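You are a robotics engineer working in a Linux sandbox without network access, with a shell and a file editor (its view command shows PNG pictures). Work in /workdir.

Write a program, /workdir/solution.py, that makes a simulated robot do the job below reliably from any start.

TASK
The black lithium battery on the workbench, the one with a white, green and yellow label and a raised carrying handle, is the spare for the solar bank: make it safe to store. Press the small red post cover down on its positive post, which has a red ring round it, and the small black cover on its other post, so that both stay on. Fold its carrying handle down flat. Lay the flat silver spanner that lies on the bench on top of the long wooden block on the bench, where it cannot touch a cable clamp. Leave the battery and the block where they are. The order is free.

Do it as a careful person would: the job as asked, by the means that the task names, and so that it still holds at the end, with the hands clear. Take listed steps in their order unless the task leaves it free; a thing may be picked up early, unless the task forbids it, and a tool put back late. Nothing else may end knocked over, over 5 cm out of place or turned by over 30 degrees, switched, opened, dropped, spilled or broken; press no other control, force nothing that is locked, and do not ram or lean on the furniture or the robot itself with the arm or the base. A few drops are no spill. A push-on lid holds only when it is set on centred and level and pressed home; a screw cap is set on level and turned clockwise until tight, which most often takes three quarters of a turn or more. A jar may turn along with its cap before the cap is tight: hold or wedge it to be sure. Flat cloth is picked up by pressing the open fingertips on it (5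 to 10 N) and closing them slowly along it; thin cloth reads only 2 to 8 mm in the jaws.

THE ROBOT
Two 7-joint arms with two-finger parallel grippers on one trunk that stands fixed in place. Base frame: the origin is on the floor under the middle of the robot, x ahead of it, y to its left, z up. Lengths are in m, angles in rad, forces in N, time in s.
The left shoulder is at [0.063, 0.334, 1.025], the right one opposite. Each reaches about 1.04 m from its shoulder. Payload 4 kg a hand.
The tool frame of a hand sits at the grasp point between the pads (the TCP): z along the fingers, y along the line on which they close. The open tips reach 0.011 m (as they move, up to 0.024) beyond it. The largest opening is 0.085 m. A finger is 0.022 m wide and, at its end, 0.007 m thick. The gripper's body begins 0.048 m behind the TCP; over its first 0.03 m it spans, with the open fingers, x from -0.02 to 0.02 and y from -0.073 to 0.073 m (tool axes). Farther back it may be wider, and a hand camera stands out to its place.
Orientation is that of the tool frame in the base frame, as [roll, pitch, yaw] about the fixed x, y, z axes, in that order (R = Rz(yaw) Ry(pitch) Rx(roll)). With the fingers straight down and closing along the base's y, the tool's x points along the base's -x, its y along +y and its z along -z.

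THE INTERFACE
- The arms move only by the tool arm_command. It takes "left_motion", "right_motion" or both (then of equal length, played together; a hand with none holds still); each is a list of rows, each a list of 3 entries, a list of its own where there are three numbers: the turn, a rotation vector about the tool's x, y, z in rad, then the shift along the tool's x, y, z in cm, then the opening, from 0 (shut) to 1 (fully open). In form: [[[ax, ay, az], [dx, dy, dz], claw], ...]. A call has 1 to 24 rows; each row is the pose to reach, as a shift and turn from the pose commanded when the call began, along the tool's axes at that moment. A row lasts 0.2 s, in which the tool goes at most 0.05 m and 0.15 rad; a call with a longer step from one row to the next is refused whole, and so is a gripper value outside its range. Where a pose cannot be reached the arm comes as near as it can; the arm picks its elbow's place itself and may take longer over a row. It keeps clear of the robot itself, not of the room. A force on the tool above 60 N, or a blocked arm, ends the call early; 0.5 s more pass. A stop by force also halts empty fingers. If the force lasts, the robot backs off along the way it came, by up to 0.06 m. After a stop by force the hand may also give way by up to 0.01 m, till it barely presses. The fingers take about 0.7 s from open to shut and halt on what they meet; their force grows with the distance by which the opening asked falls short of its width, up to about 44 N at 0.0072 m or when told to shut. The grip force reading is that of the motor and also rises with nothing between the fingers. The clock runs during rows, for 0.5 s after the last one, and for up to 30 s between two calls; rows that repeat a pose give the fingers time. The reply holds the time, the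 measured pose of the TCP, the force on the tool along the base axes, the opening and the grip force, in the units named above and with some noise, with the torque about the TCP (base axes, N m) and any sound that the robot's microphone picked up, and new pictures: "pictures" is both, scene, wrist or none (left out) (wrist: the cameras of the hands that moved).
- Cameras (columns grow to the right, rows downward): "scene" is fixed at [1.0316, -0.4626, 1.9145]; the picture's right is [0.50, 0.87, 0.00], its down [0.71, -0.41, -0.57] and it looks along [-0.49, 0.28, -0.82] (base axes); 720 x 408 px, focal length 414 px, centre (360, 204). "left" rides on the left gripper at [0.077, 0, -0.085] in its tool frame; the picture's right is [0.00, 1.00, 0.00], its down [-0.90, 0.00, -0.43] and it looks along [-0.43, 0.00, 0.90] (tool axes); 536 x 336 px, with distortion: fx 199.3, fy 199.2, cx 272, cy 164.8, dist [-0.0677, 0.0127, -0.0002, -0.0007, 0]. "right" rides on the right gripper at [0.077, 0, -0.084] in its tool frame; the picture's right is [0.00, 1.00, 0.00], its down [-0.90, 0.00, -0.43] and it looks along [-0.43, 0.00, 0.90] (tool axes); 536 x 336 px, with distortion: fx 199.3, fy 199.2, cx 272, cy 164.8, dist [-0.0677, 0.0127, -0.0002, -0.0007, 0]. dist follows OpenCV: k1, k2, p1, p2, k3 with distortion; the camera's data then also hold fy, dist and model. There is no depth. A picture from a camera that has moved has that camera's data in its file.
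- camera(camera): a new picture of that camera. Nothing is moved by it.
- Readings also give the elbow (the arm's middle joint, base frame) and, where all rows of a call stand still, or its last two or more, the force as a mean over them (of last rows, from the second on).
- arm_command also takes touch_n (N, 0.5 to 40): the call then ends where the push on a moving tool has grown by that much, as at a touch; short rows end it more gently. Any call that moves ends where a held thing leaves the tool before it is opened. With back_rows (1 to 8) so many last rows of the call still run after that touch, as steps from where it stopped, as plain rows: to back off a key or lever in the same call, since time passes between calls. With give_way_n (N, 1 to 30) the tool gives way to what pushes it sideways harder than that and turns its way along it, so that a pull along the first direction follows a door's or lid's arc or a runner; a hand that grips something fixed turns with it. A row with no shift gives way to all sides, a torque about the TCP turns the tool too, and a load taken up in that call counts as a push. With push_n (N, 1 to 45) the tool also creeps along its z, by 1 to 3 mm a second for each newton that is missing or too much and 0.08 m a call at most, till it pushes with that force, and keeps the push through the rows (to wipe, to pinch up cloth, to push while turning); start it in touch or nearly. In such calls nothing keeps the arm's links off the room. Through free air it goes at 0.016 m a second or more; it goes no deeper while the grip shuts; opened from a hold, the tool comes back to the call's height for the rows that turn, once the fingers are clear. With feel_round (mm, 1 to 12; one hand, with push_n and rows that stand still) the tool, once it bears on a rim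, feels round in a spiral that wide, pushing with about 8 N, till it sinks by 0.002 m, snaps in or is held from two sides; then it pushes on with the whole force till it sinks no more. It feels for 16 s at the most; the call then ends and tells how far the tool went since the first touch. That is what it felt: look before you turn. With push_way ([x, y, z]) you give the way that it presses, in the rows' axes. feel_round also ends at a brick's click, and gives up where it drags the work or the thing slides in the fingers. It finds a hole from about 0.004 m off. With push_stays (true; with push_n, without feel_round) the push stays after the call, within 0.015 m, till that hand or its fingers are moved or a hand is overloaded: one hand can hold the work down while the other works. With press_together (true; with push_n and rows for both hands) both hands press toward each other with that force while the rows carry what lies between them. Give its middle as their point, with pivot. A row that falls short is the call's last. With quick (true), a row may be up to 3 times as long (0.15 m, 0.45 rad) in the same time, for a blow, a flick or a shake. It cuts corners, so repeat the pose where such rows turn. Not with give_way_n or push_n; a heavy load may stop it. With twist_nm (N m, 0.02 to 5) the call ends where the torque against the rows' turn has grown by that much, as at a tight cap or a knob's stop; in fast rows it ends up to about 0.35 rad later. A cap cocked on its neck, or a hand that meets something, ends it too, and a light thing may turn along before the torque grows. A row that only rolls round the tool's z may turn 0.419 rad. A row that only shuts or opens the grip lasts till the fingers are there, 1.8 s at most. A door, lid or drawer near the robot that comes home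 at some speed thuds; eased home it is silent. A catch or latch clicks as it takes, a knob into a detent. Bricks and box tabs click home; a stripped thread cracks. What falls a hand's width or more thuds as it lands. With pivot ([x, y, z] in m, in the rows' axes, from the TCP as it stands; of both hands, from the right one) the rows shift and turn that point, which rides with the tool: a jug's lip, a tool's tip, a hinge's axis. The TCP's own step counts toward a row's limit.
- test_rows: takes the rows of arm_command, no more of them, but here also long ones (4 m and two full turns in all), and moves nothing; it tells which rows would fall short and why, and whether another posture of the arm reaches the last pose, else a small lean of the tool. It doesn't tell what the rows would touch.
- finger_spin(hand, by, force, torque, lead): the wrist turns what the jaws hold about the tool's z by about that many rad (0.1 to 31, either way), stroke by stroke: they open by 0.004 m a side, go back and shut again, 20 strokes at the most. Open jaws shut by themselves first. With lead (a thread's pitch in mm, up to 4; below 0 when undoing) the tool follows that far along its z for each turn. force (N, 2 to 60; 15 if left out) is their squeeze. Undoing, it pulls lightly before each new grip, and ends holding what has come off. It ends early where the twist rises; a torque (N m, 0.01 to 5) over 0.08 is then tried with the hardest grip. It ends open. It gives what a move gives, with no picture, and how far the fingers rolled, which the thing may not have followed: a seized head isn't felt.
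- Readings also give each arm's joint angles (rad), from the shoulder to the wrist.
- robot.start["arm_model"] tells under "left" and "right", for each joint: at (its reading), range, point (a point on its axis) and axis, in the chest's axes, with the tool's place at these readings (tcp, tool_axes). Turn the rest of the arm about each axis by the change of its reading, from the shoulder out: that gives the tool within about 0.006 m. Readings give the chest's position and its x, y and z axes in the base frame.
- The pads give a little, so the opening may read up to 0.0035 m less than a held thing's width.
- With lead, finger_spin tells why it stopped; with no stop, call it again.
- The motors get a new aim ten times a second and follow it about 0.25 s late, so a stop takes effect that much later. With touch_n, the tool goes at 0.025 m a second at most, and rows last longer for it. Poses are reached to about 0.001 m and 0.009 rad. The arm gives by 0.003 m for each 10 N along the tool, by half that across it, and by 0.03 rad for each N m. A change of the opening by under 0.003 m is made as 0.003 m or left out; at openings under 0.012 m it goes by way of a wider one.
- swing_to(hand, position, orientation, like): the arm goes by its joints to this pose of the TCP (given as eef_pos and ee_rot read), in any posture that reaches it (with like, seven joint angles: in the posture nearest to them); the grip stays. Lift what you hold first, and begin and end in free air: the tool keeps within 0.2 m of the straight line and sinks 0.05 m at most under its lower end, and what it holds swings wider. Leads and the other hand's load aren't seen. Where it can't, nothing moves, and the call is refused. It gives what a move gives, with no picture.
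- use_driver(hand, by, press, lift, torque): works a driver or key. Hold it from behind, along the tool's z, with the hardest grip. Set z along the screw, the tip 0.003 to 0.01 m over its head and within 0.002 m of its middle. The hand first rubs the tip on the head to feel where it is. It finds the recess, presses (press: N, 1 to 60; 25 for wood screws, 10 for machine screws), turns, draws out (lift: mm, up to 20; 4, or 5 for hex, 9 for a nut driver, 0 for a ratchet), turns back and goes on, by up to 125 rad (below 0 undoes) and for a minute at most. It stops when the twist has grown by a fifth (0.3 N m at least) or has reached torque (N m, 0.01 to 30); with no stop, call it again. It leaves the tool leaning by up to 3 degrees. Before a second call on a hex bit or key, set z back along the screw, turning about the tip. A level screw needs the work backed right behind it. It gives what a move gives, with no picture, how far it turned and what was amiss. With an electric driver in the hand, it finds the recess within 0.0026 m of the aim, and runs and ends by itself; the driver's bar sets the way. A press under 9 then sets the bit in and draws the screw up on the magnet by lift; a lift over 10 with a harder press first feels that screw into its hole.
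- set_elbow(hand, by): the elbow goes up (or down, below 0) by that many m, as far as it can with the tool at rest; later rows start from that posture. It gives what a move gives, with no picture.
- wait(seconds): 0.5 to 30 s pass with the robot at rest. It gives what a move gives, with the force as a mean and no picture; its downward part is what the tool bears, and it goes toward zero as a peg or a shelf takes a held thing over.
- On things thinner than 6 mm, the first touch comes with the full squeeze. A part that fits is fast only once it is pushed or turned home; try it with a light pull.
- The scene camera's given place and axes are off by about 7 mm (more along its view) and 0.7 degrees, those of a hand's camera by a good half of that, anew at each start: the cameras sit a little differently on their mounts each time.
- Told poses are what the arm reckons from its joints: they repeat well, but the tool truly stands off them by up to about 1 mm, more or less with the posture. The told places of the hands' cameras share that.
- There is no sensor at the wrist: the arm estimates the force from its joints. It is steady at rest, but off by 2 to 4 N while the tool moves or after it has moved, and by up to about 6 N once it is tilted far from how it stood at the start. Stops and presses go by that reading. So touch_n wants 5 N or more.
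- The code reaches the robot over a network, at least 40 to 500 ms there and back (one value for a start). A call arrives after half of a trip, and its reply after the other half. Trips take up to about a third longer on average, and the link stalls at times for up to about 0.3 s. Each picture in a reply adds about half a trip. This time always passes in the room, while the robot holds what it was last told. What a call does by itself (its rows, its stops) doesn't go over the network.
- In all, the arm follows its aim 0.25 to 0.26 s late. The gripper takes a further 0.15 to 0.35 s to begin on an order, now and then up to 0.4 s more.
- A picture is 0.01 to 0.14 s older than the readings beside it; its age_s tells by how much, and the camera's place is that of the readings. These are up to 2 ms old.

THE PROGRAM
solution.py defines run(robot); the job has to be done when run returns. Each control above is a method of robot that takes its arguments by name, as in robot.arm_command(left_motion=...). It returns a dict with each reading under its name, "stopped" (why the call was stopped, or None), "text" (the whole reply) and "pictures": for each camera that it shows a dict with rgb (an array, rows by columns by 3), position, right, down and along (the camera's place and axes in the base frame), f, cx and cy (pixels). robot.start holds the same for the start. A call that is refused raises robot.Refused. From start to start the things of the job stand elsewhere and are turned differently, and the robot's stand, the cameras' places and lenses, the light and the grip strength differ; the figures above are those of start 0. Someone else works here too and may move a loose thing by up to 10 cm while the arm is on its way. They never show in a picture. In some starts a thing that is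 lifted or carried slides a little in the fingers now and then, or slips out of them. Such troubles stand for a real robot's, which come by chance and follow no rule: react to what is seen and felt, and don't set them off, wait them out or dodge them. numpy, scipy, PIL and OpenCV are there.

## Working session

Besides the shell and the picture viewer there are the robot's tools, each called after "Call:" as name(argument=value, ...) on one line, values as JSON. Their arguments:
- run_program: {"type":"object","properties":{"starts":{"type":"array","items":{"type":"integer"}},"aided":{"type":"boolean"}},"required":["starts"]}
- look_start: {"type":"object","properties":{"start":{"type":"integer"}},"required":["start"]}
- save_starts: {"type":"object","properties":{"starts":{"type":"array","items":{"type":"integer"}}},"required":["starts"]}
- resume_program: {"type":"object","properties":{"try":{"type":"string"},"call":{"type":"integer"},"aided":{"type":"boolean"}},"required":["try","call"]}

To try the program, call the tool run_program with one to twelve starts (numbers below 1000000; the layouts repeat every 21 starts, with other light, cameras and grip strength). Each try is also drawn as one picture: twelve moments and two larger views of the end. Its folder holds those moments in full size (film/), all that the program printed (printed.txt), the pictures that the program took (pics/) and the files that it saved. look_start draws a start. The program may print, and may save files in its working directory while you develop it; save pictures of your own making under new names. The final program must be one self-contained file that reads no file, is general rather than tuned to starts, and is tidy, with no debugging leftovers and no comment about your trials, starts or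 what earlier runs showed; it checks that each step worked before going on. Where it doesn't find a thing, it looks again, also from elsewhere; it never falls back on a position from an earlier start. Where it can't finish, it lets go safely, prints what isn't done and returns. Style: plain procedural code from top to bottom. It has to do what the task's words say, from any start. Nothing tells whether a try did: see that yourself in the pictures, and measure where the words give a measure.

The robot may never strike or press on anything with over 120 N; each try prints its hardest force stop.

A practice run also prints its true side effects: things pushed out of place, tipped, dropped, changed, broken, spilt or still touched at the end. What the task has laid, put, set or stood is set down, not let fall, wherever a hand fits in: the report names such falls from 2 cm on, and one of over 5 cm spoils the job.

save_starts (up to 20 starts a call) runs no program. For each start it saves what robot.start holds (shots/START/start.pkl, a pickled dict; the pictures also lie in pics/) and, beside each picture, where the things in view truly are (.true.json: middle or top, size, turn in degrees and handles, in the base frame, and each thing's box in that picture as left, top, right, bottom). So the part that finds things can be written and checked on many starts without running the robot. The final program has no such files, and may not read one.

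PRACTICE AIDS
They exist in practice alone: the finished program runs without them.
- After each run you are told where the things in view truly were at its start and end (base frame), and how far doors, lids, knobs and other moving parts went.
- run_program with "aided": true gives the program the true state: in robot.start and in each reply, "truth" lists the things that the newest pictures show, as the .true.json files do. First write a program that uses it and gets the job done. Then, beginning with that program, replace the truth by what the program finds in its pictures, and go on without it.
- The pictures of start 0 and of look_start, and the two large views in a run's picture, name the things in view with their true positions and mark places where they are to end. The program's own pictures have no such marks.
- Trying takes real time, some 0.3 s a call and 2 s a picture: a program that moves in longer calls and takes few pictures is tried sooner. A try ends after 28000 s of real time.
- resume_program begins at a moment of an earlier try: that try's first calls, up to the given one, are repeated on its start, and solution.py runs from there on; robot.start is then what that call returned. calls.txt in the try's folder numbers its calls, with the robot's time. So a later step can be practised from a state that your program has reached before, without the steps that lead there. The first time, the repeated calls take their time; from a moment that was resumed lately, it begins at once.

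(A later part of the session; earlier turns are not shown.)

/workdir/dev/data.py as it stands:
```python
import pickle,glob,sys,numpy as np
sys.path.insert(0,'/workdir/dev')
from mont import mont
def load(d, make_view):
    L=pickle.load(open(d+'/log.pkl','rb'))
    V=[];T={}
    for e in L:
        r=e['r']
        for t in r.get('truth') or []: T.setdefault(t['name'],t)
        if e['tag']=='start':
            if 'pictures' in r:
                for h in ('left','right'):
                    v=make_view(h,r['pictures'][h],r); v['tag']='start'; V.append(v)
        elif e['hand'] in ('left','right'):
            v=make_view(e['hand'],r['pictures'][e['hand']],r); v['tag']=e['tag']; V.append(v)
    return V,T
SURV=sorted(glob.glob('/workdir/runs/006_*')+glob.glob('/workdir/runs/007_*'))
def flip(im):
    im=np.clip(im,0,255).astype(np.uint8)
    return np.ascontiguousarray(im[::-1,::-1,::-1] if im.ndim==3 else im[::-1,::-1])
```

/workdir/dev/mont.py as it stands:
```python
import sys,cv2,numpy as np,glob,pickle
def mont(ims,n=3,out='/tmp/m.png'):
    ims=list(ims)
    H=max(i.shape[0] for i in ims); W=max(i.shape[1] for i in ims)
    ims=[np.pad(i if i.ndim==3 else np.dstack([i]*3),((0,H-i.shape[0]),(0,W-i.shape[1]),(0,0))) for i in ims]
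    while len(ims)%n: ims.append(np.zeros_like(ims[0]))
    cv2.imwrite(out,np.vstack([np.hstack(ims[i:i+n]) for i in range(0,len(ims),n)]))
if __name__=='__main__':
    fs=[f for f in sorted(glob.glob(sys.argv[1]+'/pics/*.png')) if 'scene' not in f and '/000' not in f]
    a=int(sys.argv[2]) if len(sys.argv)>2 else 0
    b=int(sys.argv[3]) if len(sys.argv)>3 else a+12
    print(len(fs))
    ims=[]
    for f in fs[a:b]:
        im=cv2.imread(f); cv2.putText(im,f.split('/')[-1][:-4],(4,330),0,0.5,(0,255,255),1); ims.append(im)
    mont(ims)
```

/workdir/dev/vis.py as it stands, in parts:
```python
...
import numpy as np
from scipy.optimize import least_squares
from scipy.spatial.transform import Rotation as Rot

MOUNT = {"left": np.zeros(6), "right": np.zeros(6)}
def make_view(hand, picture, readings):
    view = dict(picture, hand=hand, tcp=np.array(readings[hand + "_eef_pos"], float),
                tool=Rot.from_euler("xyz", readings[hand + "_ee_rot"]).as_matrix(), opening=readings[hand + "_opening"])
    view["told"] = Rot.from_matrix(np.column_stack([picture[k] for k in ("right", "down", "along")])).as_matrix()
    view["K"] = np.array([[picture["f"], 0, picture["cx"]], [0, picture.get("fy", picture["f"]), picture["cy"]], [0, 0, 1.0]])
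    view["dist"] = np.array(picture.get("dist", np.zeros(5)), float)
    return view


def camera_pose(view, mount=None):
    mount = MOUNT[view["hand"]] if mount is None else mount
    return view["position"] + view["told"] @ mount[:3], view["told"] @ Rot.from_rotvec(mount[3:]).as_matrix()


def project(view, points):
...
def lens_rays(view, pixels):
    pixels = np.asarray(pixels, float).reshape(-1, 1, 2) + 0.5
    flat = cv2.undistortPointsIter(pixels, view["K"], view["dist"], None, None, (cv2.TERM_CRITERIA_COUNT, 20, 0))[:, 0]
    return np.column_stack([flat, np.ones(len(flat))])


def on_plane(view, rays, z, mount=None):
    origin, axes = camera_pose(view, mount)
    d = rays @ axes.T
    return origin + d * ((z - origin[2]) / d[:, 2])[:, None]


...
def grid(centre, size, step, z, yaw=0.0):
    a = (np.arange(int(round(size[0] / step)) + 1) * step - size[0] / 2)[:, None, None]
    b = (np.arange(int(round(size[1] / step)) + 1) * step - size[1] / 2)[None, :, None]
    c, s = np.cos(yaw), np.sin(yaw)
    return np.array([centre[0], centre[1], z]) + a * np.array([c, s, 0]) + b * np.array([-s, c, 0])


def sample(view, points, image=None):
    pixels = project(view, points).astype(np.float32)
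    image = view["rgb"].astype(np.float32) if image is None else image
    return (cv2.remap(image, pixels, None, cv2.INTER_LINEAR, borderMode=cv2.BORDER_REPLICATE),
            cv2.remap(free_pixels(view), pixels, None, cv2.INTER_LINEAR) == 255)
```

View /tmp/m.png

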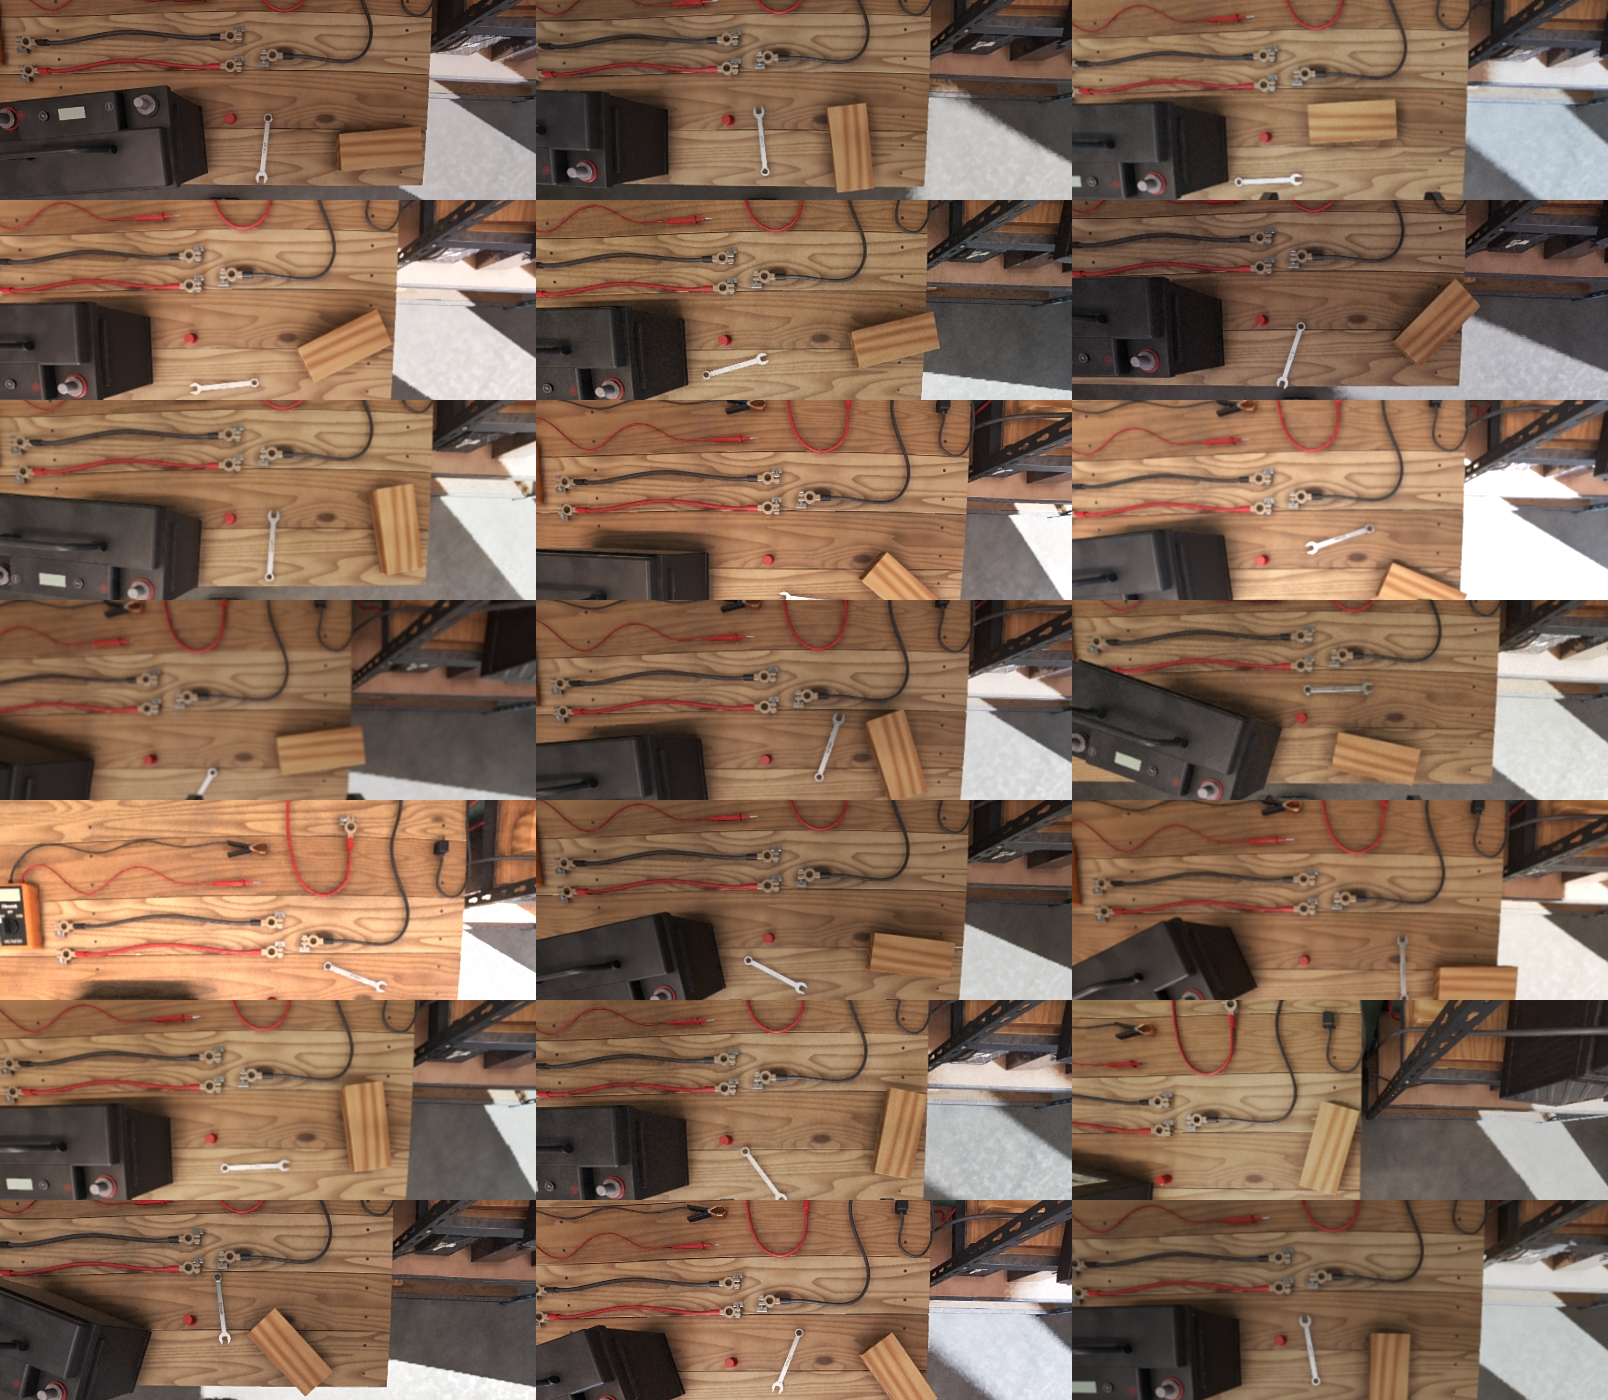

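```bash
cd /workdir; cat >> dev/vis.py <<'EOF'


def blur(image, sigma):
    return cv2.GaussianBlur(image, (0, 0), sigma)


def grain(view, points, fine=0.8, coarse=5.0):
    grey, seen = sample(view, points, np.log(view["rgb"].astype(np.float32).mean(2) + 12))
    detail = blur(grey, fine) - blur(grey, coarse)
    detail /= np.sqrt(blur(detail * detail, coarse)) + 0.02
    return detail * seen, seen


def find_bench_height(views):
    heights = np.arange(0.65, 0.95, 0.01)
    agreement = []
    for z in heights:
        maps = np.array([grain(v, grid((0.65, 0.0), (0.7, 1.6), 0.008, z), 0.8, 3.0)[0] for v in views])
        agreement.append((maps.sum(0) ** 2 - (maps ** 2).sum(0)).sum())
    return heights[int(np.argmax(agreement))]


def bench_matches(views, z):
    step = 0.002
    points = grid((0.65, 0.0), (0.7, 1.7), step, z)
    maps = []
    for view in views:
        detail, seen = grain(view, points)
        origin = camera_pose(view)[0]
        steep = np.linalg.norm(points[..., :2] - origin[:2], axis=-1) < 1.1 * (origin[2] - z)
        maps.append((np.clip(128 + 50 * detail, 0, 255).astype(np.uint8),
                     cv2.erode((seen & steep).astype(np.uint8), np.ones((19, 19), np.uint8))))
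    matches = []
    for i, j in ((i, j) for i in range(len(views)) for j in range(i) if views[i]["hand"] == views[j]["hand"]):
        (first, seen_first), (second, seen_second) = maps[i], maps[j]
        a = cv2.goodFeaturesToTrack(first, 250, 0.05, 8, mask=seen_first & seen_second, blockSize=11)
        if a is None:
            continue
        b = cv2.calcOpticalFlowPyrLK(first, second, a, None, winSize=(19, 19), maxLevel=2)[0]
        pairs = []
        for p, q in zip(a[:, 0], b[:, 0]):
            if np.linalg.norm(p - q) < 12:
                patches = cv2.getRectSubPix(first, (19, 19), p), cv2.getRectSubPix(second, (19, 19), q)
                if cv2.matchTemplate(*patches, cv2.TM_CCOEFF_NORMED)[0, 0] > 0.75:
                    pairs.append((p, q))
        if len(pairs) >= 5:
            spots = points[0, 0] + np.pad(np.array(pairs)[..., ::-1] * step, ((0, 0), (0, 0), (0, 1)))
            matches.append([(views[k], lens_rays(views[k], project(views[k], spots[:, n]))) for n, k in enumerate((i, j))])
    return matches


def calibrate(views, z):
    for scale in (0.002, 0.0006):
        matches = bench_matches(views, z)

        def gaps(x):
            mounts = {"left": x[:6], "right": x[6:12]}
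            ends = [[on_plane(v, rays, x[12], mounts[v["hand"]])[:, :2] for v, rays in match] for match in matches]
            miss = np.concatenate([a - b for a, b in ends]) / scale
            length = np.linalg.norm(miss, axis=1, keepdims=True) + 1e-9
            return np.concatenate([(miss / length * np.sqrt(np.log1p(length ** 2))).ravel(), x[:12] / np.tile([0.003] * 3 + [0.008] * 3, 2)])

        fit = least_squares(gaps, np.r_[MOUNT["left"], MOUNT["right"], z], x_scale=0.001)
        MOUNT["left"], MOUNT["right"], z = fit.x[:6], fit.x[6:12], fit.x[12]
    m = np.sqrt(np.expm1((fit.fun[:-12].reshape(-1, 2) ** 2).sum(1))) * scale
    return z, len(m), np.median(m)
EOF
cat > dev/t2.py <<'EOF'
from data import *
import vis,time
from vis import *
np.set_printoptions(precision=1,suppress=True,linewidth=200)
out={}
for d in SURV:
    V,T=load(d,make_view)
    MOUNT['left']=np.zeros(6);MOUNT['right']=np.zeros(6)
    t=time.time()
    z0=find_bench_height(V)
    z,n,m=calibrate(V,z0)
    out[d]=(dict(MOUNT),z)
    print(d[-7:],'%.2f %.4f'%(z0,z),n,'%.2f'%(m*1000),MOUNT['left']*1000,MOUNT['right']*1000,'%.1fs'%(time.time()-t))
pickle.dump(out,open('cal.pkl','wb'))
EOF
cd dev; python3 t2.py
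```

```text
start21 0.82 0.8218 1593 1.17 [-0.  -0.3 10.3  3.9 -6.1  7.5] [ 0.7 -1.7 -3.1  0.8  3.7 -4.1] 3.9s
start22 0.82 0.8204 1491 1.70 [-1.3 -0.5 -6.3 -0.8 -5.7  3.2] [ 1.4 -2.6 -1.1  1.7 -6.8 -3.7] 3.8s
start23 0.80 0.8229 1922 1.22 [-1.6  6.7  4.2 -2.3  1.3 -3.4] [-3.8  9.  -0.   2.4 -7.5  3.4] 3.8s
start24 0.82 0.8226 1797 1.42 [-0.7 -5.2  0.9  0.4  0.6 -6.2] [-1.4 -0.8  7.1 -0.9 -5.6 -3.7] 3.9s
start25 0.82 0.8213 2368 1.11 [ 1.6  5.3  0.4 -4.9  0.7 -0.2] [-2.3 -4.8 -0.1 -7.7  8.4 -0.6] 4.0s
start26 0.82 0.8222 1737 1.17 [-1.3 -1.  -3.2 -6.  -1.6  5.5] [ 0.  -6.7 -4.1  0.1  1.9  2.4] 3.8s
start27 0.82 0.8213 1784 1.27 [ 2.4 -1.6  0.5 -3.9 -5.8  6.3] [-0.4 -2.1  4.   0.2 -0.3  2.9] 4.1s
start28 0.82 0.8208 2780 1.20 [ 0.9 -1.3 -2.   6.4 -3.8  8.2] [-3.2 -1.1  2.2  3.6 -3.3 -5.3] 4.0s
start29 0.82 0.8213 2425 1.25 [ 3.3  2.9 -0.9 -0.2  0.2  3.7] [ 2.   0.3  2.5 -0.7 -6.1  4.5] 3.9s
start30 0.82 0.8211 1874 1.13 [-1.3  0.4  3.4  1.  -4.1  1.5] [-2.6  3.1 -1.   1.1  6.5  5.1] 3.8s
start31 0.83 0.8202 2328 1.15 [-3.  -0.8  5.2  0.8  1.6 -2.7] [ 4.  -3.1  8.   0.5 -8.3  5.4] 4.0s
start32 0.82 0.8220 2290 1.13 [-4.2 -3.1 -2.   1.6 -7.3 -0. ] [  1.7   0.2 -11.3  -4.5   3.8  -1.6] 4.3s
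start33 0.83 0.8232 3025 1.20 [ 1.6 -0.8 -5.  -2.  -7.2  5.1] [-1.1 -0.1  1.8 10.6  0.1  3.6] 4.1s
start34 0.82 0.8212 2369 1.33 [ 3.4 -0.2  0.6 -5.2 -6.5  8.2] [-4.  -0.6 -2.4 -2.6  1.5  2.3] 4.0s
start35 0.82 0.8225 2853 1.35 [-0.5 -0.3 -2.8  3.3 -4.7  2.6] [-4.  -4.7 -4.  -4.2  3.8  3.3] 4.3s
start36 0.82 0.8215 2020 1.30 [-2.4 -0.6  8.5 -2.4  8.7 -2.8] [ 0.8 -3.1  0.4 -6.3 -3.8 -3.9] 3.9s
start37 0.82 0.8235 2514 1.30 [ 4.9  1.6 -7.3  0.5  1.9  1.1] [ 0.8 -0.6 -0.4 -0.6 -3.   4. ] 4.1s
start38 0.83 0.8232 1639 1.57 [-1.9  3.7  1.3 -3.3 -4.7  0.1] [ 4.1 -4.8  4.8 -0.4  2.6 -2.7] 3.9s
start39 0.82 0.8198 2024 1.18 [-0.5 -0.2 -0.4 -2.9 -4.8  5.9] [ 3.4 -3.4  1.2  0.5  2.2 -3.2] 3.8s
start40 0.82 0.8209 2673 1.57 [ 2.  -1.3 -4.3 -2.6 -2.9  1. ] [-6.4 -3.3 -6.8  5.9 -1.1  1.4] 4.0s
start41 0.82 0.8231 2285 1.53 [-0.3  2.2  3.6 -1.6  3.2 -2.2] [ 2.7 -3.6  4.6  0.8  1.9 -2.5] 4.0s
```

```bash
cd /workdir/dev; cat > t3.py <<'EOF'
from data import *
from vis import *
np.set_printoptions(precision=1,suppress=True,linewidth=200)
cal=pickle.load(open(sys.argv[1] if len(sys.argv)>1 else 'cal.pkl','rb'))
# gripper rectified on tool plane x=+0.011 (front face of the fingers)
yy,zz=np.meshgrid(np.arange(-0.08,0.08,0.0004),np.arange(0.03,-0.05,-0.0004))
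P=np.dstack([np.full_like(yy,0.011),yy,zz])
res={}
for use in (0,1):
  G=[]
  for d in SURV:
    V,T=load(d,make_view)
    for h in ('left','right'):
        MOUNT[h]=cal[d][0][h]*use
        st=[]
        for v in V:
            if v['hand']!=h: continue
            v=dict(v)
            # exact tool pose from told camera pose
            im,_=sample(v,v['tcp']+P@v['tool'].T)
            st.append(np.log(im.mean(2)+10))
        G.append(blur(np.mean(st,0).astype(np.float32),1.0))
  res[use]=np.array(G)
ref=res[1].mean(0)
def edges(g): return np.hypot(cv2.Sobel(g,cv2.CV_32F,1,0),cv2.Sobel(g,cv2.CV_32F,0,1))
E=edges(ref)
for use in (0,1):
    sh=[]
    for g in res[use]:
        e=edges(g); row=[]
        for x0 in (45,275):
            t=E[30:130,x0:x0+80]
            r=cv2.matchTemplate(e[5:155,x0-25:x0+105],t,cv2.TM_CCOEFF_NORMED); k=np.unravel_index(r.argmax(),r.shape)
            row+=[(k[1]-25)*0.4,(k[0]-25)*0.4]
        sh.append(row)
    sh=np.array(sh); c=np.column_stack([(sh[:,0]+sh[:,2])/2,(sh[:,1]+sh[:,3])/2,(sh[:,2]-sh[:,0])])
    print(use,'std y,z,width mm',c.std(0),'mean',c.mean(0),'max',np.abs(c).max(0))
n=lambda g: cv2.normalize(g,None,0,255,cv2.NORM_MINMAX).astype(np.uint8)
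mont([cv2.resize(n(x),None,fx=2,fy=2) for x in (res[0].mean(0),res[1].mean(0),res[1][0],res[1][1])],2)
EOF
python3 t3.py
```

```text
0 std y,z,width mm [2.5 4.9 4.6] mean [ 0.4  1.  -0.5] max [ 5.6 10.  11.2]
1 std y,z,width mm [0.5 1.4 0.7] mean [ 0.  -0.2  0.1] max [1.  3.4 2. ]
```

View /tmp/m.png

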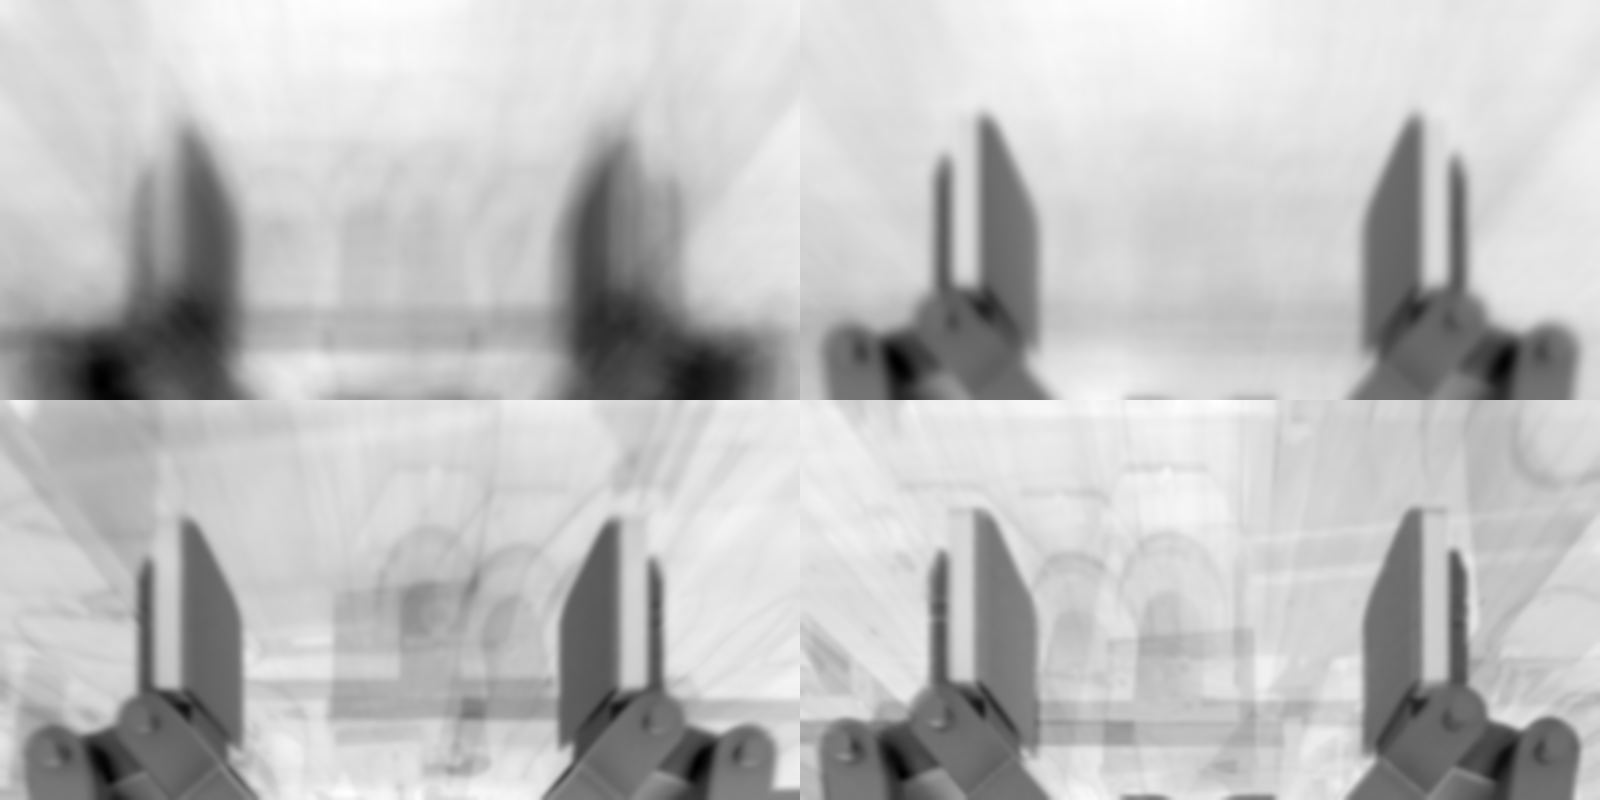

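```bash
cd /workdir/dev; python3 - <<'EOF'
s=open('vis.py').read()
a=s.index('def calibrate(')
s=s[:a]+'''def plane_point_rates(view, rays, z):
    origin, axes = camera_pose(view)
    spots = on_plane(view, rays, z)
    arm = spots - origin
    slope = arm[:, :2] / arm[:, 2:]
    flatten = np.concatenate([np.tile(np.eye(2), (len(arm), 1, 1)), -slope[..., None]], 2)
    turned = np.stack([np.cross(axes[:, k], arm) for k in range(3)], 2)
    return spots[:, :2], np.concatenate([flatten @ axes, flatten @ turned], 2), slope


def calibrate(views, z, rounds=(0.003, 0.0015, 0.0007)):
    count = 13 + 6 * len(views)
    spread = np.r_[np.tile([0.003] * 3 + [0.006] * 3, 2), 1.0, np.tile([ST] * 3 + [SR] * 3, len(views))]
    for scale in rounds:
        matches = bench_matches(views, z)
        for _ in range(5):
            state = np.r_[MOUNT["left"], MOUNT["right"], 0.0, np.concatenate([v["slack"] for v in views])]
            normal, pull, misses = np.diag(spread ** -2.0), -state / spread ** 2, []
            for match in matches:
                miss, rates = 0.0, np.zeros((len(match[0][1]), 2, count))
                for sign, (k, rays) in zip((1, -1), match):
                    spots, by_pose, by_height = plane_point_rates(views[k], rays, z)
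                    first = 0 if views[k]["hand"] == "left" else 6
                    rates[..., first:first + 6] += sign * by_pose
                    rates[..., 13 + 6 * k:19 + 6 * k] += sign * by_pose
                    rates[..., 12] += sign * by_height
                    miss = miss + sign * spots
                length = np.linalg.norm(miss, axis=1)
                weighted = (rates / (scale ** 2 + length ** 2)[:, None, None]).reshape(-1, count) * WT
                normal += weighted.T @ rates.reshape(-1, count)
                pull -= weighted.T @ miss.ravel()
                misses += list(length)
            state += np.linalg.solve(normal, pull)
            MOUNT["left"], MOUNT["right"], z = state[:6], state[6:12], z + state[12]
            for k, view in enumerate(views):
                view["slack"] = state[13 + 6 * k:19 + 6 * k]
    return z, len(misses), np.median(misses)
ST,SR,WT=0.0005,0.0015,0.3
'''
s=s.replace('''matches.append([(views[k], lens''','''matches.append([(k, lens''')
s=s.replace(''' if views[i]["hand"] == views[j]["hand"]):''','''):''')
s=s.replace('''def camera_pose(view, mount=None):
    mount = MOUNT[view["hand"]] if mount is None else mount''','''def camera_pose(view):
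    mount = MOUNT[view["hand"]] + view["slack"]''')
s=s.replace('''def on_plane(view, rays, z, mount=None):
    origin, axes = camera_pose(view, mount)''','''def on_plane(view, rays, z):
    origin, axes = camera_pose(view)''')
s=s.replace('view = dict(picture, hand=hand,','view = dict(picture, hand=hand, slack=np.zeros(6),')
s=s.replace('from scipy.optimize import least_squares\n','')
open('vis.py','w').write(s)
t=open('t2.py').read()
t=t.replace("out[d]=(dict(MOUNT),z)","out[d]=(dict(MOUNT),z,[v['slack'] for v in V]); SL=np.array([v['slack'] for v in V])*1000")
t=t.replace("'%.1fs'%(time.time()-t))","'%.1fs'%(time.time()-t),SL.std(0))")
open('t2.py','w').write(t)
EOF
python3 t2.py; python3 t3.py
```

```text
start21 0.82 0.8234 1804 1.21 [-0.5 -0.1  7.8  3.2 -5.4  7.8] [ 1.2 -0.1 -4.1  3.1  2.9 -3.7] 5.1s [0.1 0.1 0.2 0.5 0.4 0.6]
start22 0.82 0.8185 1861 1.36 [-1.5  0.6 -3.7  1.7 -5.2  4.4] [ 2.  -1.6 -1.3  4.3 -7.5 -3.7] 5.1s [0.2 0.1 0.1 0.6 0.9 0.7]
start23 0.80 0.8225 2325 1.17 [-1.7  6.1  3.6 -3.7  1.4 -2.9] [-3.4  8.7  0.4  2.  -7.9  3.3] 5.1s [0.1 0.1 0.2 0.4 0.6 0.4]
start24 0.82 0.8247 2129 1.28 [-0.6 -4.5 -2.7 -0.1  0.2 -4.2] [-1.3  1.   4.4  0.9 -5.8 -4.1] 4.8s [0.2 0.1 0.2 0.7 0.6 0.8]
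start25 0.82 0.8213 2992 0.99 [ 1.4  5.2  1.9 -4.9  1.6 -1.8] [-2.3 -3.7  0.2 -5.8  8.1  0.8] 5.3s [0.1 0.1 0.2 0.6 0.7 0.6]
start26 0.82 0.8207 2242 1.16 [-1.7 -0.4 -3.6 -4.8 -0.9  4. ] [ 0.1 -6.9 -2.   0.2  1.8  2. ] 5.2s [0.2 0.2 0.2 0.5 0.7 0.5]
start27 0.82 0.8231 2140 1.33 [ 2.2 -1.  -1.3 -3.9 -5.2  6. ] [ 0.3 -1.2  2.9  1.  -1.1  0.3] 5.0s [0.1 0.1 0.2 0.5 0.5 0.6]
start28 0.82 0.8205 3387 1.18 [ 0.8 -1.1 -0.8  7.  -3.4  7.8] [-3.  -0.4  2.   4.6 -3.4 -4.7] 5.4s [0.1 0.1 0.2 0.5 0.3 0.5]
start29 0.82 0.8216 3040 1.15 [ 3.   2.8 -0.7 -0.5  1.1  0.7] [ 2.   0.6  2.7 -0.4 -6.   3.8] 5.3s [0.1 0.1 0.1 0.6 0.4 0.5]
start30 0.82 0.8214 2575 1.15 [-1.8 -0.4  4.8 -0.5 -3.6  1.2] [-2.2  3.2 -0.4  1.   5.6  6.6] 5.3s [0.2 0.1 0.2 0.5 0.7 0.5]
start31 0.83 0.8234 3013 1.10 [-2.2  1.1  2.3  2.9  0.5 -1.3] [ 4.1 -1.9  4.6  1.  -8.3  5.5] 5.5s [0.2 0.2 0.2 0.4 0.6 0.4]
start32 0.82 0.8197 2701 1.13 [-4.1 -3.4 -0.2  2.  -7.2 -0.4] [ 2.4 -0.1 -8.  -3.9  2.7 -2.7] 6.4s [0.1 0.2 0.3 0.6 0.6 0.6]
start33 0.83 0.8216 4194 1.01 [ 1.9 -0.4 -2.9 -0.7 -6.8  2.8] [-1.1 -1.   4.4  9.6  0.4  2.9] 5.5s [0.2 0.2 0.3 1.  0.8 0.5]
start34 0.82 0.8214 2796 1.15 [ 2.9  0.4  2.4 -3.7 -5.   3.9] [-3.4  0.  -1.8 -1.6  0.8  3.2] 5.5s [0.2 0.2 0.3 1.  1.  0.5]
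start35 0.82 0.8208 3669 1.16 [-0.7 -0.2 -0.3  3.9 -4.2  2.9] [-3.4 -4.5 -2.2 -3.3  2.8  3.9] 5.8s [0.1 0.2 0.2 0.9 0.6 0.6]
start36 0.82 0.8234 2268 1.11 [-2.7 -0.2  7.9 -2.7  9.5 -4.5] [ 1.4 -2.2 -0.6 -6.2 -4.6 -2.2] 5.1s [0.2 0.2 0.2 0.8 1.  0.9]
start37 0.82 0.8206 3316 1.13 [ 5.3  1.1 -4.8  0.6  1.3  2.8] [ 1.2  0.8  0.7  3.4 -3.8  5.1] 5.8s [0.1 0.2 0.1 0.9 0.9 0.4]
start38 0.83 0.8239 2450 1.22 [-2.4  3.6  1.8 -4.1 -3.8 -0.6] [ 5.3 -4.2  3.6 -0.2  0.2  1.1] 5.0s [0.2 0.2 0.2 1.  0.7 0.9]
start39 0.82 0.8204 2480 1.11 [-0.4  0.3 -1.1 -2.3 -5.1  8.7] [ 2.8 -2.1 -0.8  2.3  3.1 -2.9] 5.4s [0.1 0.1 0.2 0.6 0.6 0.4]
start40 0.82 0.8188 3419 1.14 [ 2.3 -1.  -1.8 -0.7 -3.5  1.8] [-5.4 -3.5 -3.8  6.3 -2.6  2.2] 5.2s [0.1 0.2 0.3 0.6 0.6 0.9]
start41 0.82 0.8249 2672 1.36 [-1.   2.9  2.4 -1.3  4.4 -3.1] [ 2.8 -1.9  2.1  2.3  1.9 -2.9] 5.0s [0.2 0.1 0.2 0.6 0.6 0.6]
0 std y,z,width mm [2.5 4.8 4.6] mean [0.2 0.5 0. ] max [ 5.6 10.  11.6]
1 std y,z,width mm [0.4 1.3 0.7] mean [-0.  -0.1  0.1] max [0.8 2.8 1.2]
```

```bash
cd /workdir/dev; cat > t4.py <<'EOF'
from data import *
from vis import *
cal=pickle.load(open('cal.pkl','rb'))
d=SURV[4]
V,T=load(d,make_view)
MOUNT.update(cal[d][0]); z=cal[d][1]
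for v,s in zip(V,cal[d][2]): v['slack']=s
M=bench_matches(V,z)
pts=grid((0.65,0),(0.7,1.7),0.001,z)
im=sample(V[9],pts)[0]; im[:,850:]=sample(V[4],pts)[0][:,850:]
im=np.ascontiguousarray(np.clip(im,0,255).astype(np.uint8)[...,::-1])
R=[]
for (i,ra),(j,rb) in M:
    a=on_plane(V[i],ra,z);b=on_plane(V[j],rb,z)
    R+=list(a-b)
    for p,q in zip(a,b):
        u=((p-pts[0,0])[:2]/0.001)[::-1]; w=((q-p)[:2]/0.001)[::-1]*5
        cv2.line(im,tuple(int(x) for x in u),tuple(int(x) for x in u+w),(0,255,0) if np.linalg.norm(w)<5 else (255,0,0),1)
R=np.array(R)*1000
print(np.median(np.abs(R),0),np.percentile(np.linalg.norm(R,axis=1),[10,25,50,75,90]))
cv2.imwrite('/tmp/m.png',im[::-1,::-1])
EOF
python3 t4.py
```

```text
[0.24730712 0.88763237 0.        ] [0.2592283  0.49138932 0.99095583 2.69347972 7.83113433]
```

View /tmp/m.png

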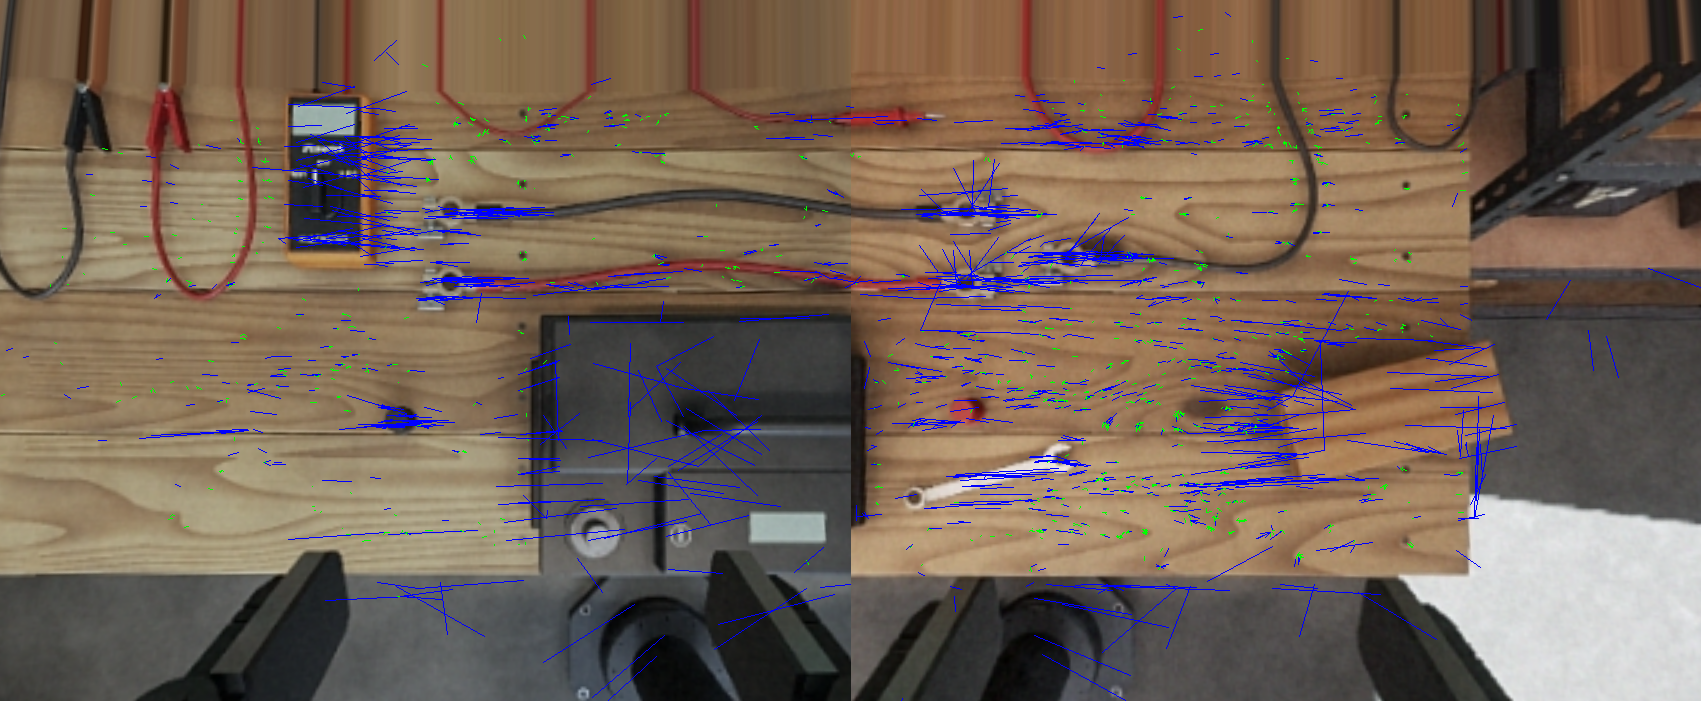

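```bash
cd /workdir/dev; python3 - <<'EOF'
s=open('vis.py').read()
a=s.index('def bench_matches('); b=s.index('def plane_point_rates')
s=s[:a]+'''def colour_channels(rgb):
    log = np.log(rgb.astype(np.float32) + 10)
    return np.dstack([log.mean(2), log[..., 0] - log[..., 2], log[..., 0] + log[..., 2] - 2 * log[..., 1]])


def bare_wood(channels, seen):
    warm = seen & (channels[..., 1] > 0.3)
    if warm.sum() < 50:
        return warm
    return seen & (np.abs(channels - np.median(channels[warm], 0)) < [0.6, 0.28, 0.25]).all(2)


def bench_matches(views, z):
    step, size = 0.002, (17, 17)
    points = grid((0.65, 0.0), (0.7, 1.7), step, z)
    maps = []
    for view in views:
        detail, seen = grain(view, points)
        origin = camera_pose(view)[0]
        seen &= np.linalg.norm(points[..., :2] - origin[:2], axis=-1) < 1.1 * (origin[2] - z)
        wood = bare_wood(colour_channels(sample(view, points)[0]), seen)
        maps.append((np.clip(128 + 50 * detail, 0, 255).astype(np.uint8), cv2.blur(wood.astype(np.float32), (23, 23)) > 0.96))
    matches = []
    for i, j in ((i, j) for i in range(len(views)) for j in range(i)):
        (first, wood_first), (second, wood_second) = maps[i], maps[j]
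        a = cv2.goodFeaturesToTrack(first, 200, 0.05, 8, mask=(wood_first & wood_second).astype(np.uint8), blockSize=11)
        if a is None:
            continue
        b = cv2.calcOpticalFlowPyrLK(first, second, a, None, winSize=size, maxLevel=2)[0]
        pairs, weights = [], []
        for p, q in zip(a[:, 0], b[:, 0]):
            if np.linalg.norm(p - q) < 12:
                patch, other = cv2.getRectSubPix(first, size, p), cv2.getRectSubPix(second, size, q)
                if cv2.matchTemplate(patch, other, cv2.TM_CCOEFF_NORMED)[0, 0] > 0.75:
                    slopes = np.array(np.gradient((patch.astype(float) + other) / 2)).reshape(2, -1)
                    shape = slopes @ slopes.T
                    pairs.append((p, q))
                    weights.append(np.linalg.cholesky(shape / np.trace(shape) + 1e-6 * np.eye(2)).T)
        if len(pairs) >= 5:
            spots = points[0, 0] + np.pad(np.array(pairs)[..., ::-1] * step, ((0, 0), (0, 0), (0, 1)))
            ends = [(k, lens_rays(views[k], project(views[k], spots[:, n]))) for n, k in enumerate((i, j))]
            matches.append((ends, np.array(weights)))
    return matches


'''+s[b:]
s=s.replace('''            for match in matches:
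                miss, rates = 0.0, np.zeros((len(match[0][1]), 2, count))
                for sign, (k, rays) in zip((1, -1), match):''','''            for ends, weights in matches:
                miss, rates = 0.0, np.zeros((len(weights), 2, count))
                for sign, (k, rays) in zip((1, -1), ends):''')
s=s.replace('''                length = np.linalg.norm(miss, axis=1)
''','''                miss, rates = (weights @ miss[..., None])[..., 0], weights @ rates
                length = np.linalg.norm(miss, axis=1)
''')
s=s.replace("rounds=(0.003, 0.0015, 0.0007)","rounds=(0.002, 0.0008, 0.0004)")
open('vis.py','w').write(s)
EOF
python3 t2.py; python3 t3.py
```

```text
start21 0.82 0.8225 1861 0.21 [-0.2 -0.1  8.1  3.4 -5.8  7.6] [ 1.1 -0.5 -4.2  2.3  2.9 -3.2] 4.8s [0.1 0.1 0.2 0.4 0.4 0.5]
start22 0.82 0.8183 1384 0.23 [-1.2  0.6 -4.2  1.9 -5.6  4. ] [ 1.8 -1.6 -1.4  4.3 -7.4 -2.9] 4.6s [0.2 0.1 0.1 0.6 0.8 0.7]
start23 0.80 0.8220 2163 0.35 [-1.3  6.3  3.8 -3.2  0.7 -3.1] [-3.4  8.9  0.8  2.6 -7.9  3.6] 5.0s [0.1 0.1 0.2 0.3 0.5 0.3]
start24 0.82 0.8240 1868 0.33 [ 0.2 -4.8 -2.4 -0.4 -1.1 -4.2] [-1.5  1.1  5.1  1.4 -5.5 -4.3] 4.8s [0.1 0.1 0.2 0.7 0.6 0.3]
start25 0.82 0.8214 3115 0.31 [ 1.5  5.3  1.3 -4.8  1.4 -1.9] [-2.4 -3.1 -0.1 -4.8  8.2  0.8] 5.1s [0.2 0.1 0.2 0.4 0.8 0.3]
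start26 0.82 0.8202 2520 0.26 [-1.8 -0.1 -3.5 -4.  -0.8  4.1] [ 0.1 -6.8 -1.6  0.8  1.6  2.3] 4.8s [0.1 0.1 0.1 0.4 0.6 0.4]
start27 0.82 0.8226 2021 0.22 [ 2.5 -0.7 -1.3 -3.3 -5.8  6.1] [-0.1 -1.1  2.5  0.8 -0.5  0.7] 4.6s [0.1 0.1 0.1 0.6 0.5 0.4]
start28 0.82 0.8205 3308 0.30 [ 1.1 -1.  -1.   6.9 -3.9  7.6] [-2.9 -0.5  2.1  4.5 -3.8 -5.1] 5.5s [0.1 0.1 0.1 0.4 0.4 0.2]
start29 0.82 0.8214 2121 0.34 [ 3.1  2.9 -0.6 -0.2  1.   0.4] [ 1.6  0.7  2.7  0.1 -5.2  3.7] 5.2s [0.1 0.1 0.1 0.6 0.4 0.3]
start30 0.82 0.8211 2166 0.36 [-1.8  0.1  4.9  0.5 -3.4  1. ] [-2.3  3.4 -0.3  1.5  5.8  6.4] 5.2s [0.2 0.1 0.2 0.5 0.6 0.4]
start31 0.83 0.8230 2492 0.26 [-2.   1.2  2.5  3.2  0.3 -2. ] [ 3.7 -2.   4.7  0.9 -7.6  5.4] 5.3s [0.1 0.2 0.2 0.5 0.5 0.3]
start32 0.82 0.8197 2843 0.33 [-3.7 -3.1 -0.3  2.5 -7.9 -0.5] [ 2.3  0.3 -7.8 -3.   2.8 -2.6] 5.6s [0.1 0.2 0.2 0.3 0.5 0.3]
start33 0.83 0.8211 4410 0.31 [ 2.1 -0.9 -3.  -1.3 -7.3  2.7] [-1.  -1.4  4.3  9.1  0.3  3.2] 6.3s [0.2 0.1 0.2 0.7 0.5 0.3]
start34 0.82 0.8216 3034 0.31 [ 3.4  0.7  2.2 -3.5 -5.7  3.3] [-3.6 -0.2 -1.9 -2.2  0.8  2.8] 5.5s [0.2 0.2 0.2 0.9 1.  0.4]
start35 0.82 0.8208 4021 0.34 [-0.4 -0.  -0.5  4.2 -4.9  2.9] [-3.7 -4.5 -2.4 -3.4  3.3  3.7] 6.2s [0.1 0.1 0.2 0.6 0.6 0.5]
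start36 0.82 0.8233 2329 0.26 [-2.4 -0.3  7.9 -2.8  9.  -4.3] [ 1.4 -2.3 -0.8 -6.5 -4.7 -2.4] 5.3s [0.3 0.2 0.2 0.6 1.  0.8]
start37 0.82 0.8209 3038 0.33 [ 5.6  1.5 -5.3  1.1  1.   2.5] [ 1.1  1.   0.1  3.7 -3.5  4.9] 5.9s [0.2 0.2 0.1 0.7 0.8 0.3]
start38 0.83 0.8239 1542 0.27 [-2.4  4.   1.6 -3.3 -3.8 -0.8] [ 5.3 -3.9  3.4  0.5  0.1  0.5] 5.3s [0.2 0.2 0.2 0.7 0.7 0.4]
start39 0.82 0.8204 2113 0.27 [-0.4  0.5 -1.2 -1.8 -5.1  8.3] [ 2.8 -1.9 -1.   2.7  3.2 -2.8] 5.5s [0.1 0.1 0.1 0.6 0.6 0.4]
start40 0.82 0.8185 3194 0.29 [ 2.5 -1.  -2.1 -0.8 -3.8  1.6] [-5.5 -3.6 -3.7  6.1 -2.5  1.9] 5.9s [0.1 0.2 0.3 0.4 0.6 0.8]
start41 0.82 0.8239 2252 0.33 [-0.9  3.   3.  -0.7  4.3 -3.1] [ 2.7 -2.2  2.6  1.9  1.8 -2.7] 5.8s [0.1 0.1 0.2 0.3 0.6 0.5]
0 std y,z,width mm [2.5 4.7 4.6] mean [0.2 0.3 0.1] max [ 5.6 10.  11.6]
1 std y,z,width mm [0.3 1.3 0.6] mean [-0.  -0.1  0. ] max [0.6 3.  1.6]
```

```bash
cd /workdir/dev; cat >> data.py <<'EOF'
def loadcal(d, vis):
    cal=pickle.load(open('/workdir/dev/cal.pkl','rb'))
    V,T=load(d,vis.make_view)
    vis.MOUNT.update(cal[d][0])
    for v,s in zip(V,cal[d][2]): v['slack']=s
    return V,T,cal[d][1]
EOF
cat > t5.py <<'EOF'
from data import *
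import vis,cv2
from vis import *
hs=[0.170,0.176,0.182,0.188,0.194,0.200]
acc={h:[0,0] for h in hs}
for d in SURV:
    V,T,z=loadcal(d,vis)
    b=T['lithium battery']
    for v in V:
        for h in hs:
            P=grid(b['centre'],(0.2,0.38),0.0005,z+h,np.radians(b['yaw']))
            im,seen=sample(v,P)
            o=camera_pose(v)[0]
            seen&=np.linalg.norm(P[...,:2]-o[:2],axis=-1)<0.9*(o[2]-z-h)
            acc[h][0]=acc[h][0]+im*seen[...,None]; acc[h][1]=acc[h][1]+seen[...,None]
ims=[]
for h in hs:
    im=flip(acc[h][0]/np.maximum(acc[h][1],1)*1.4); cv2.putText(im,str(h),(5,15),0,0.5,(0,255,255)); ims.append(im)
mont(ims,2)
EOF
python3 t5.py
```

```text
(no output)
```

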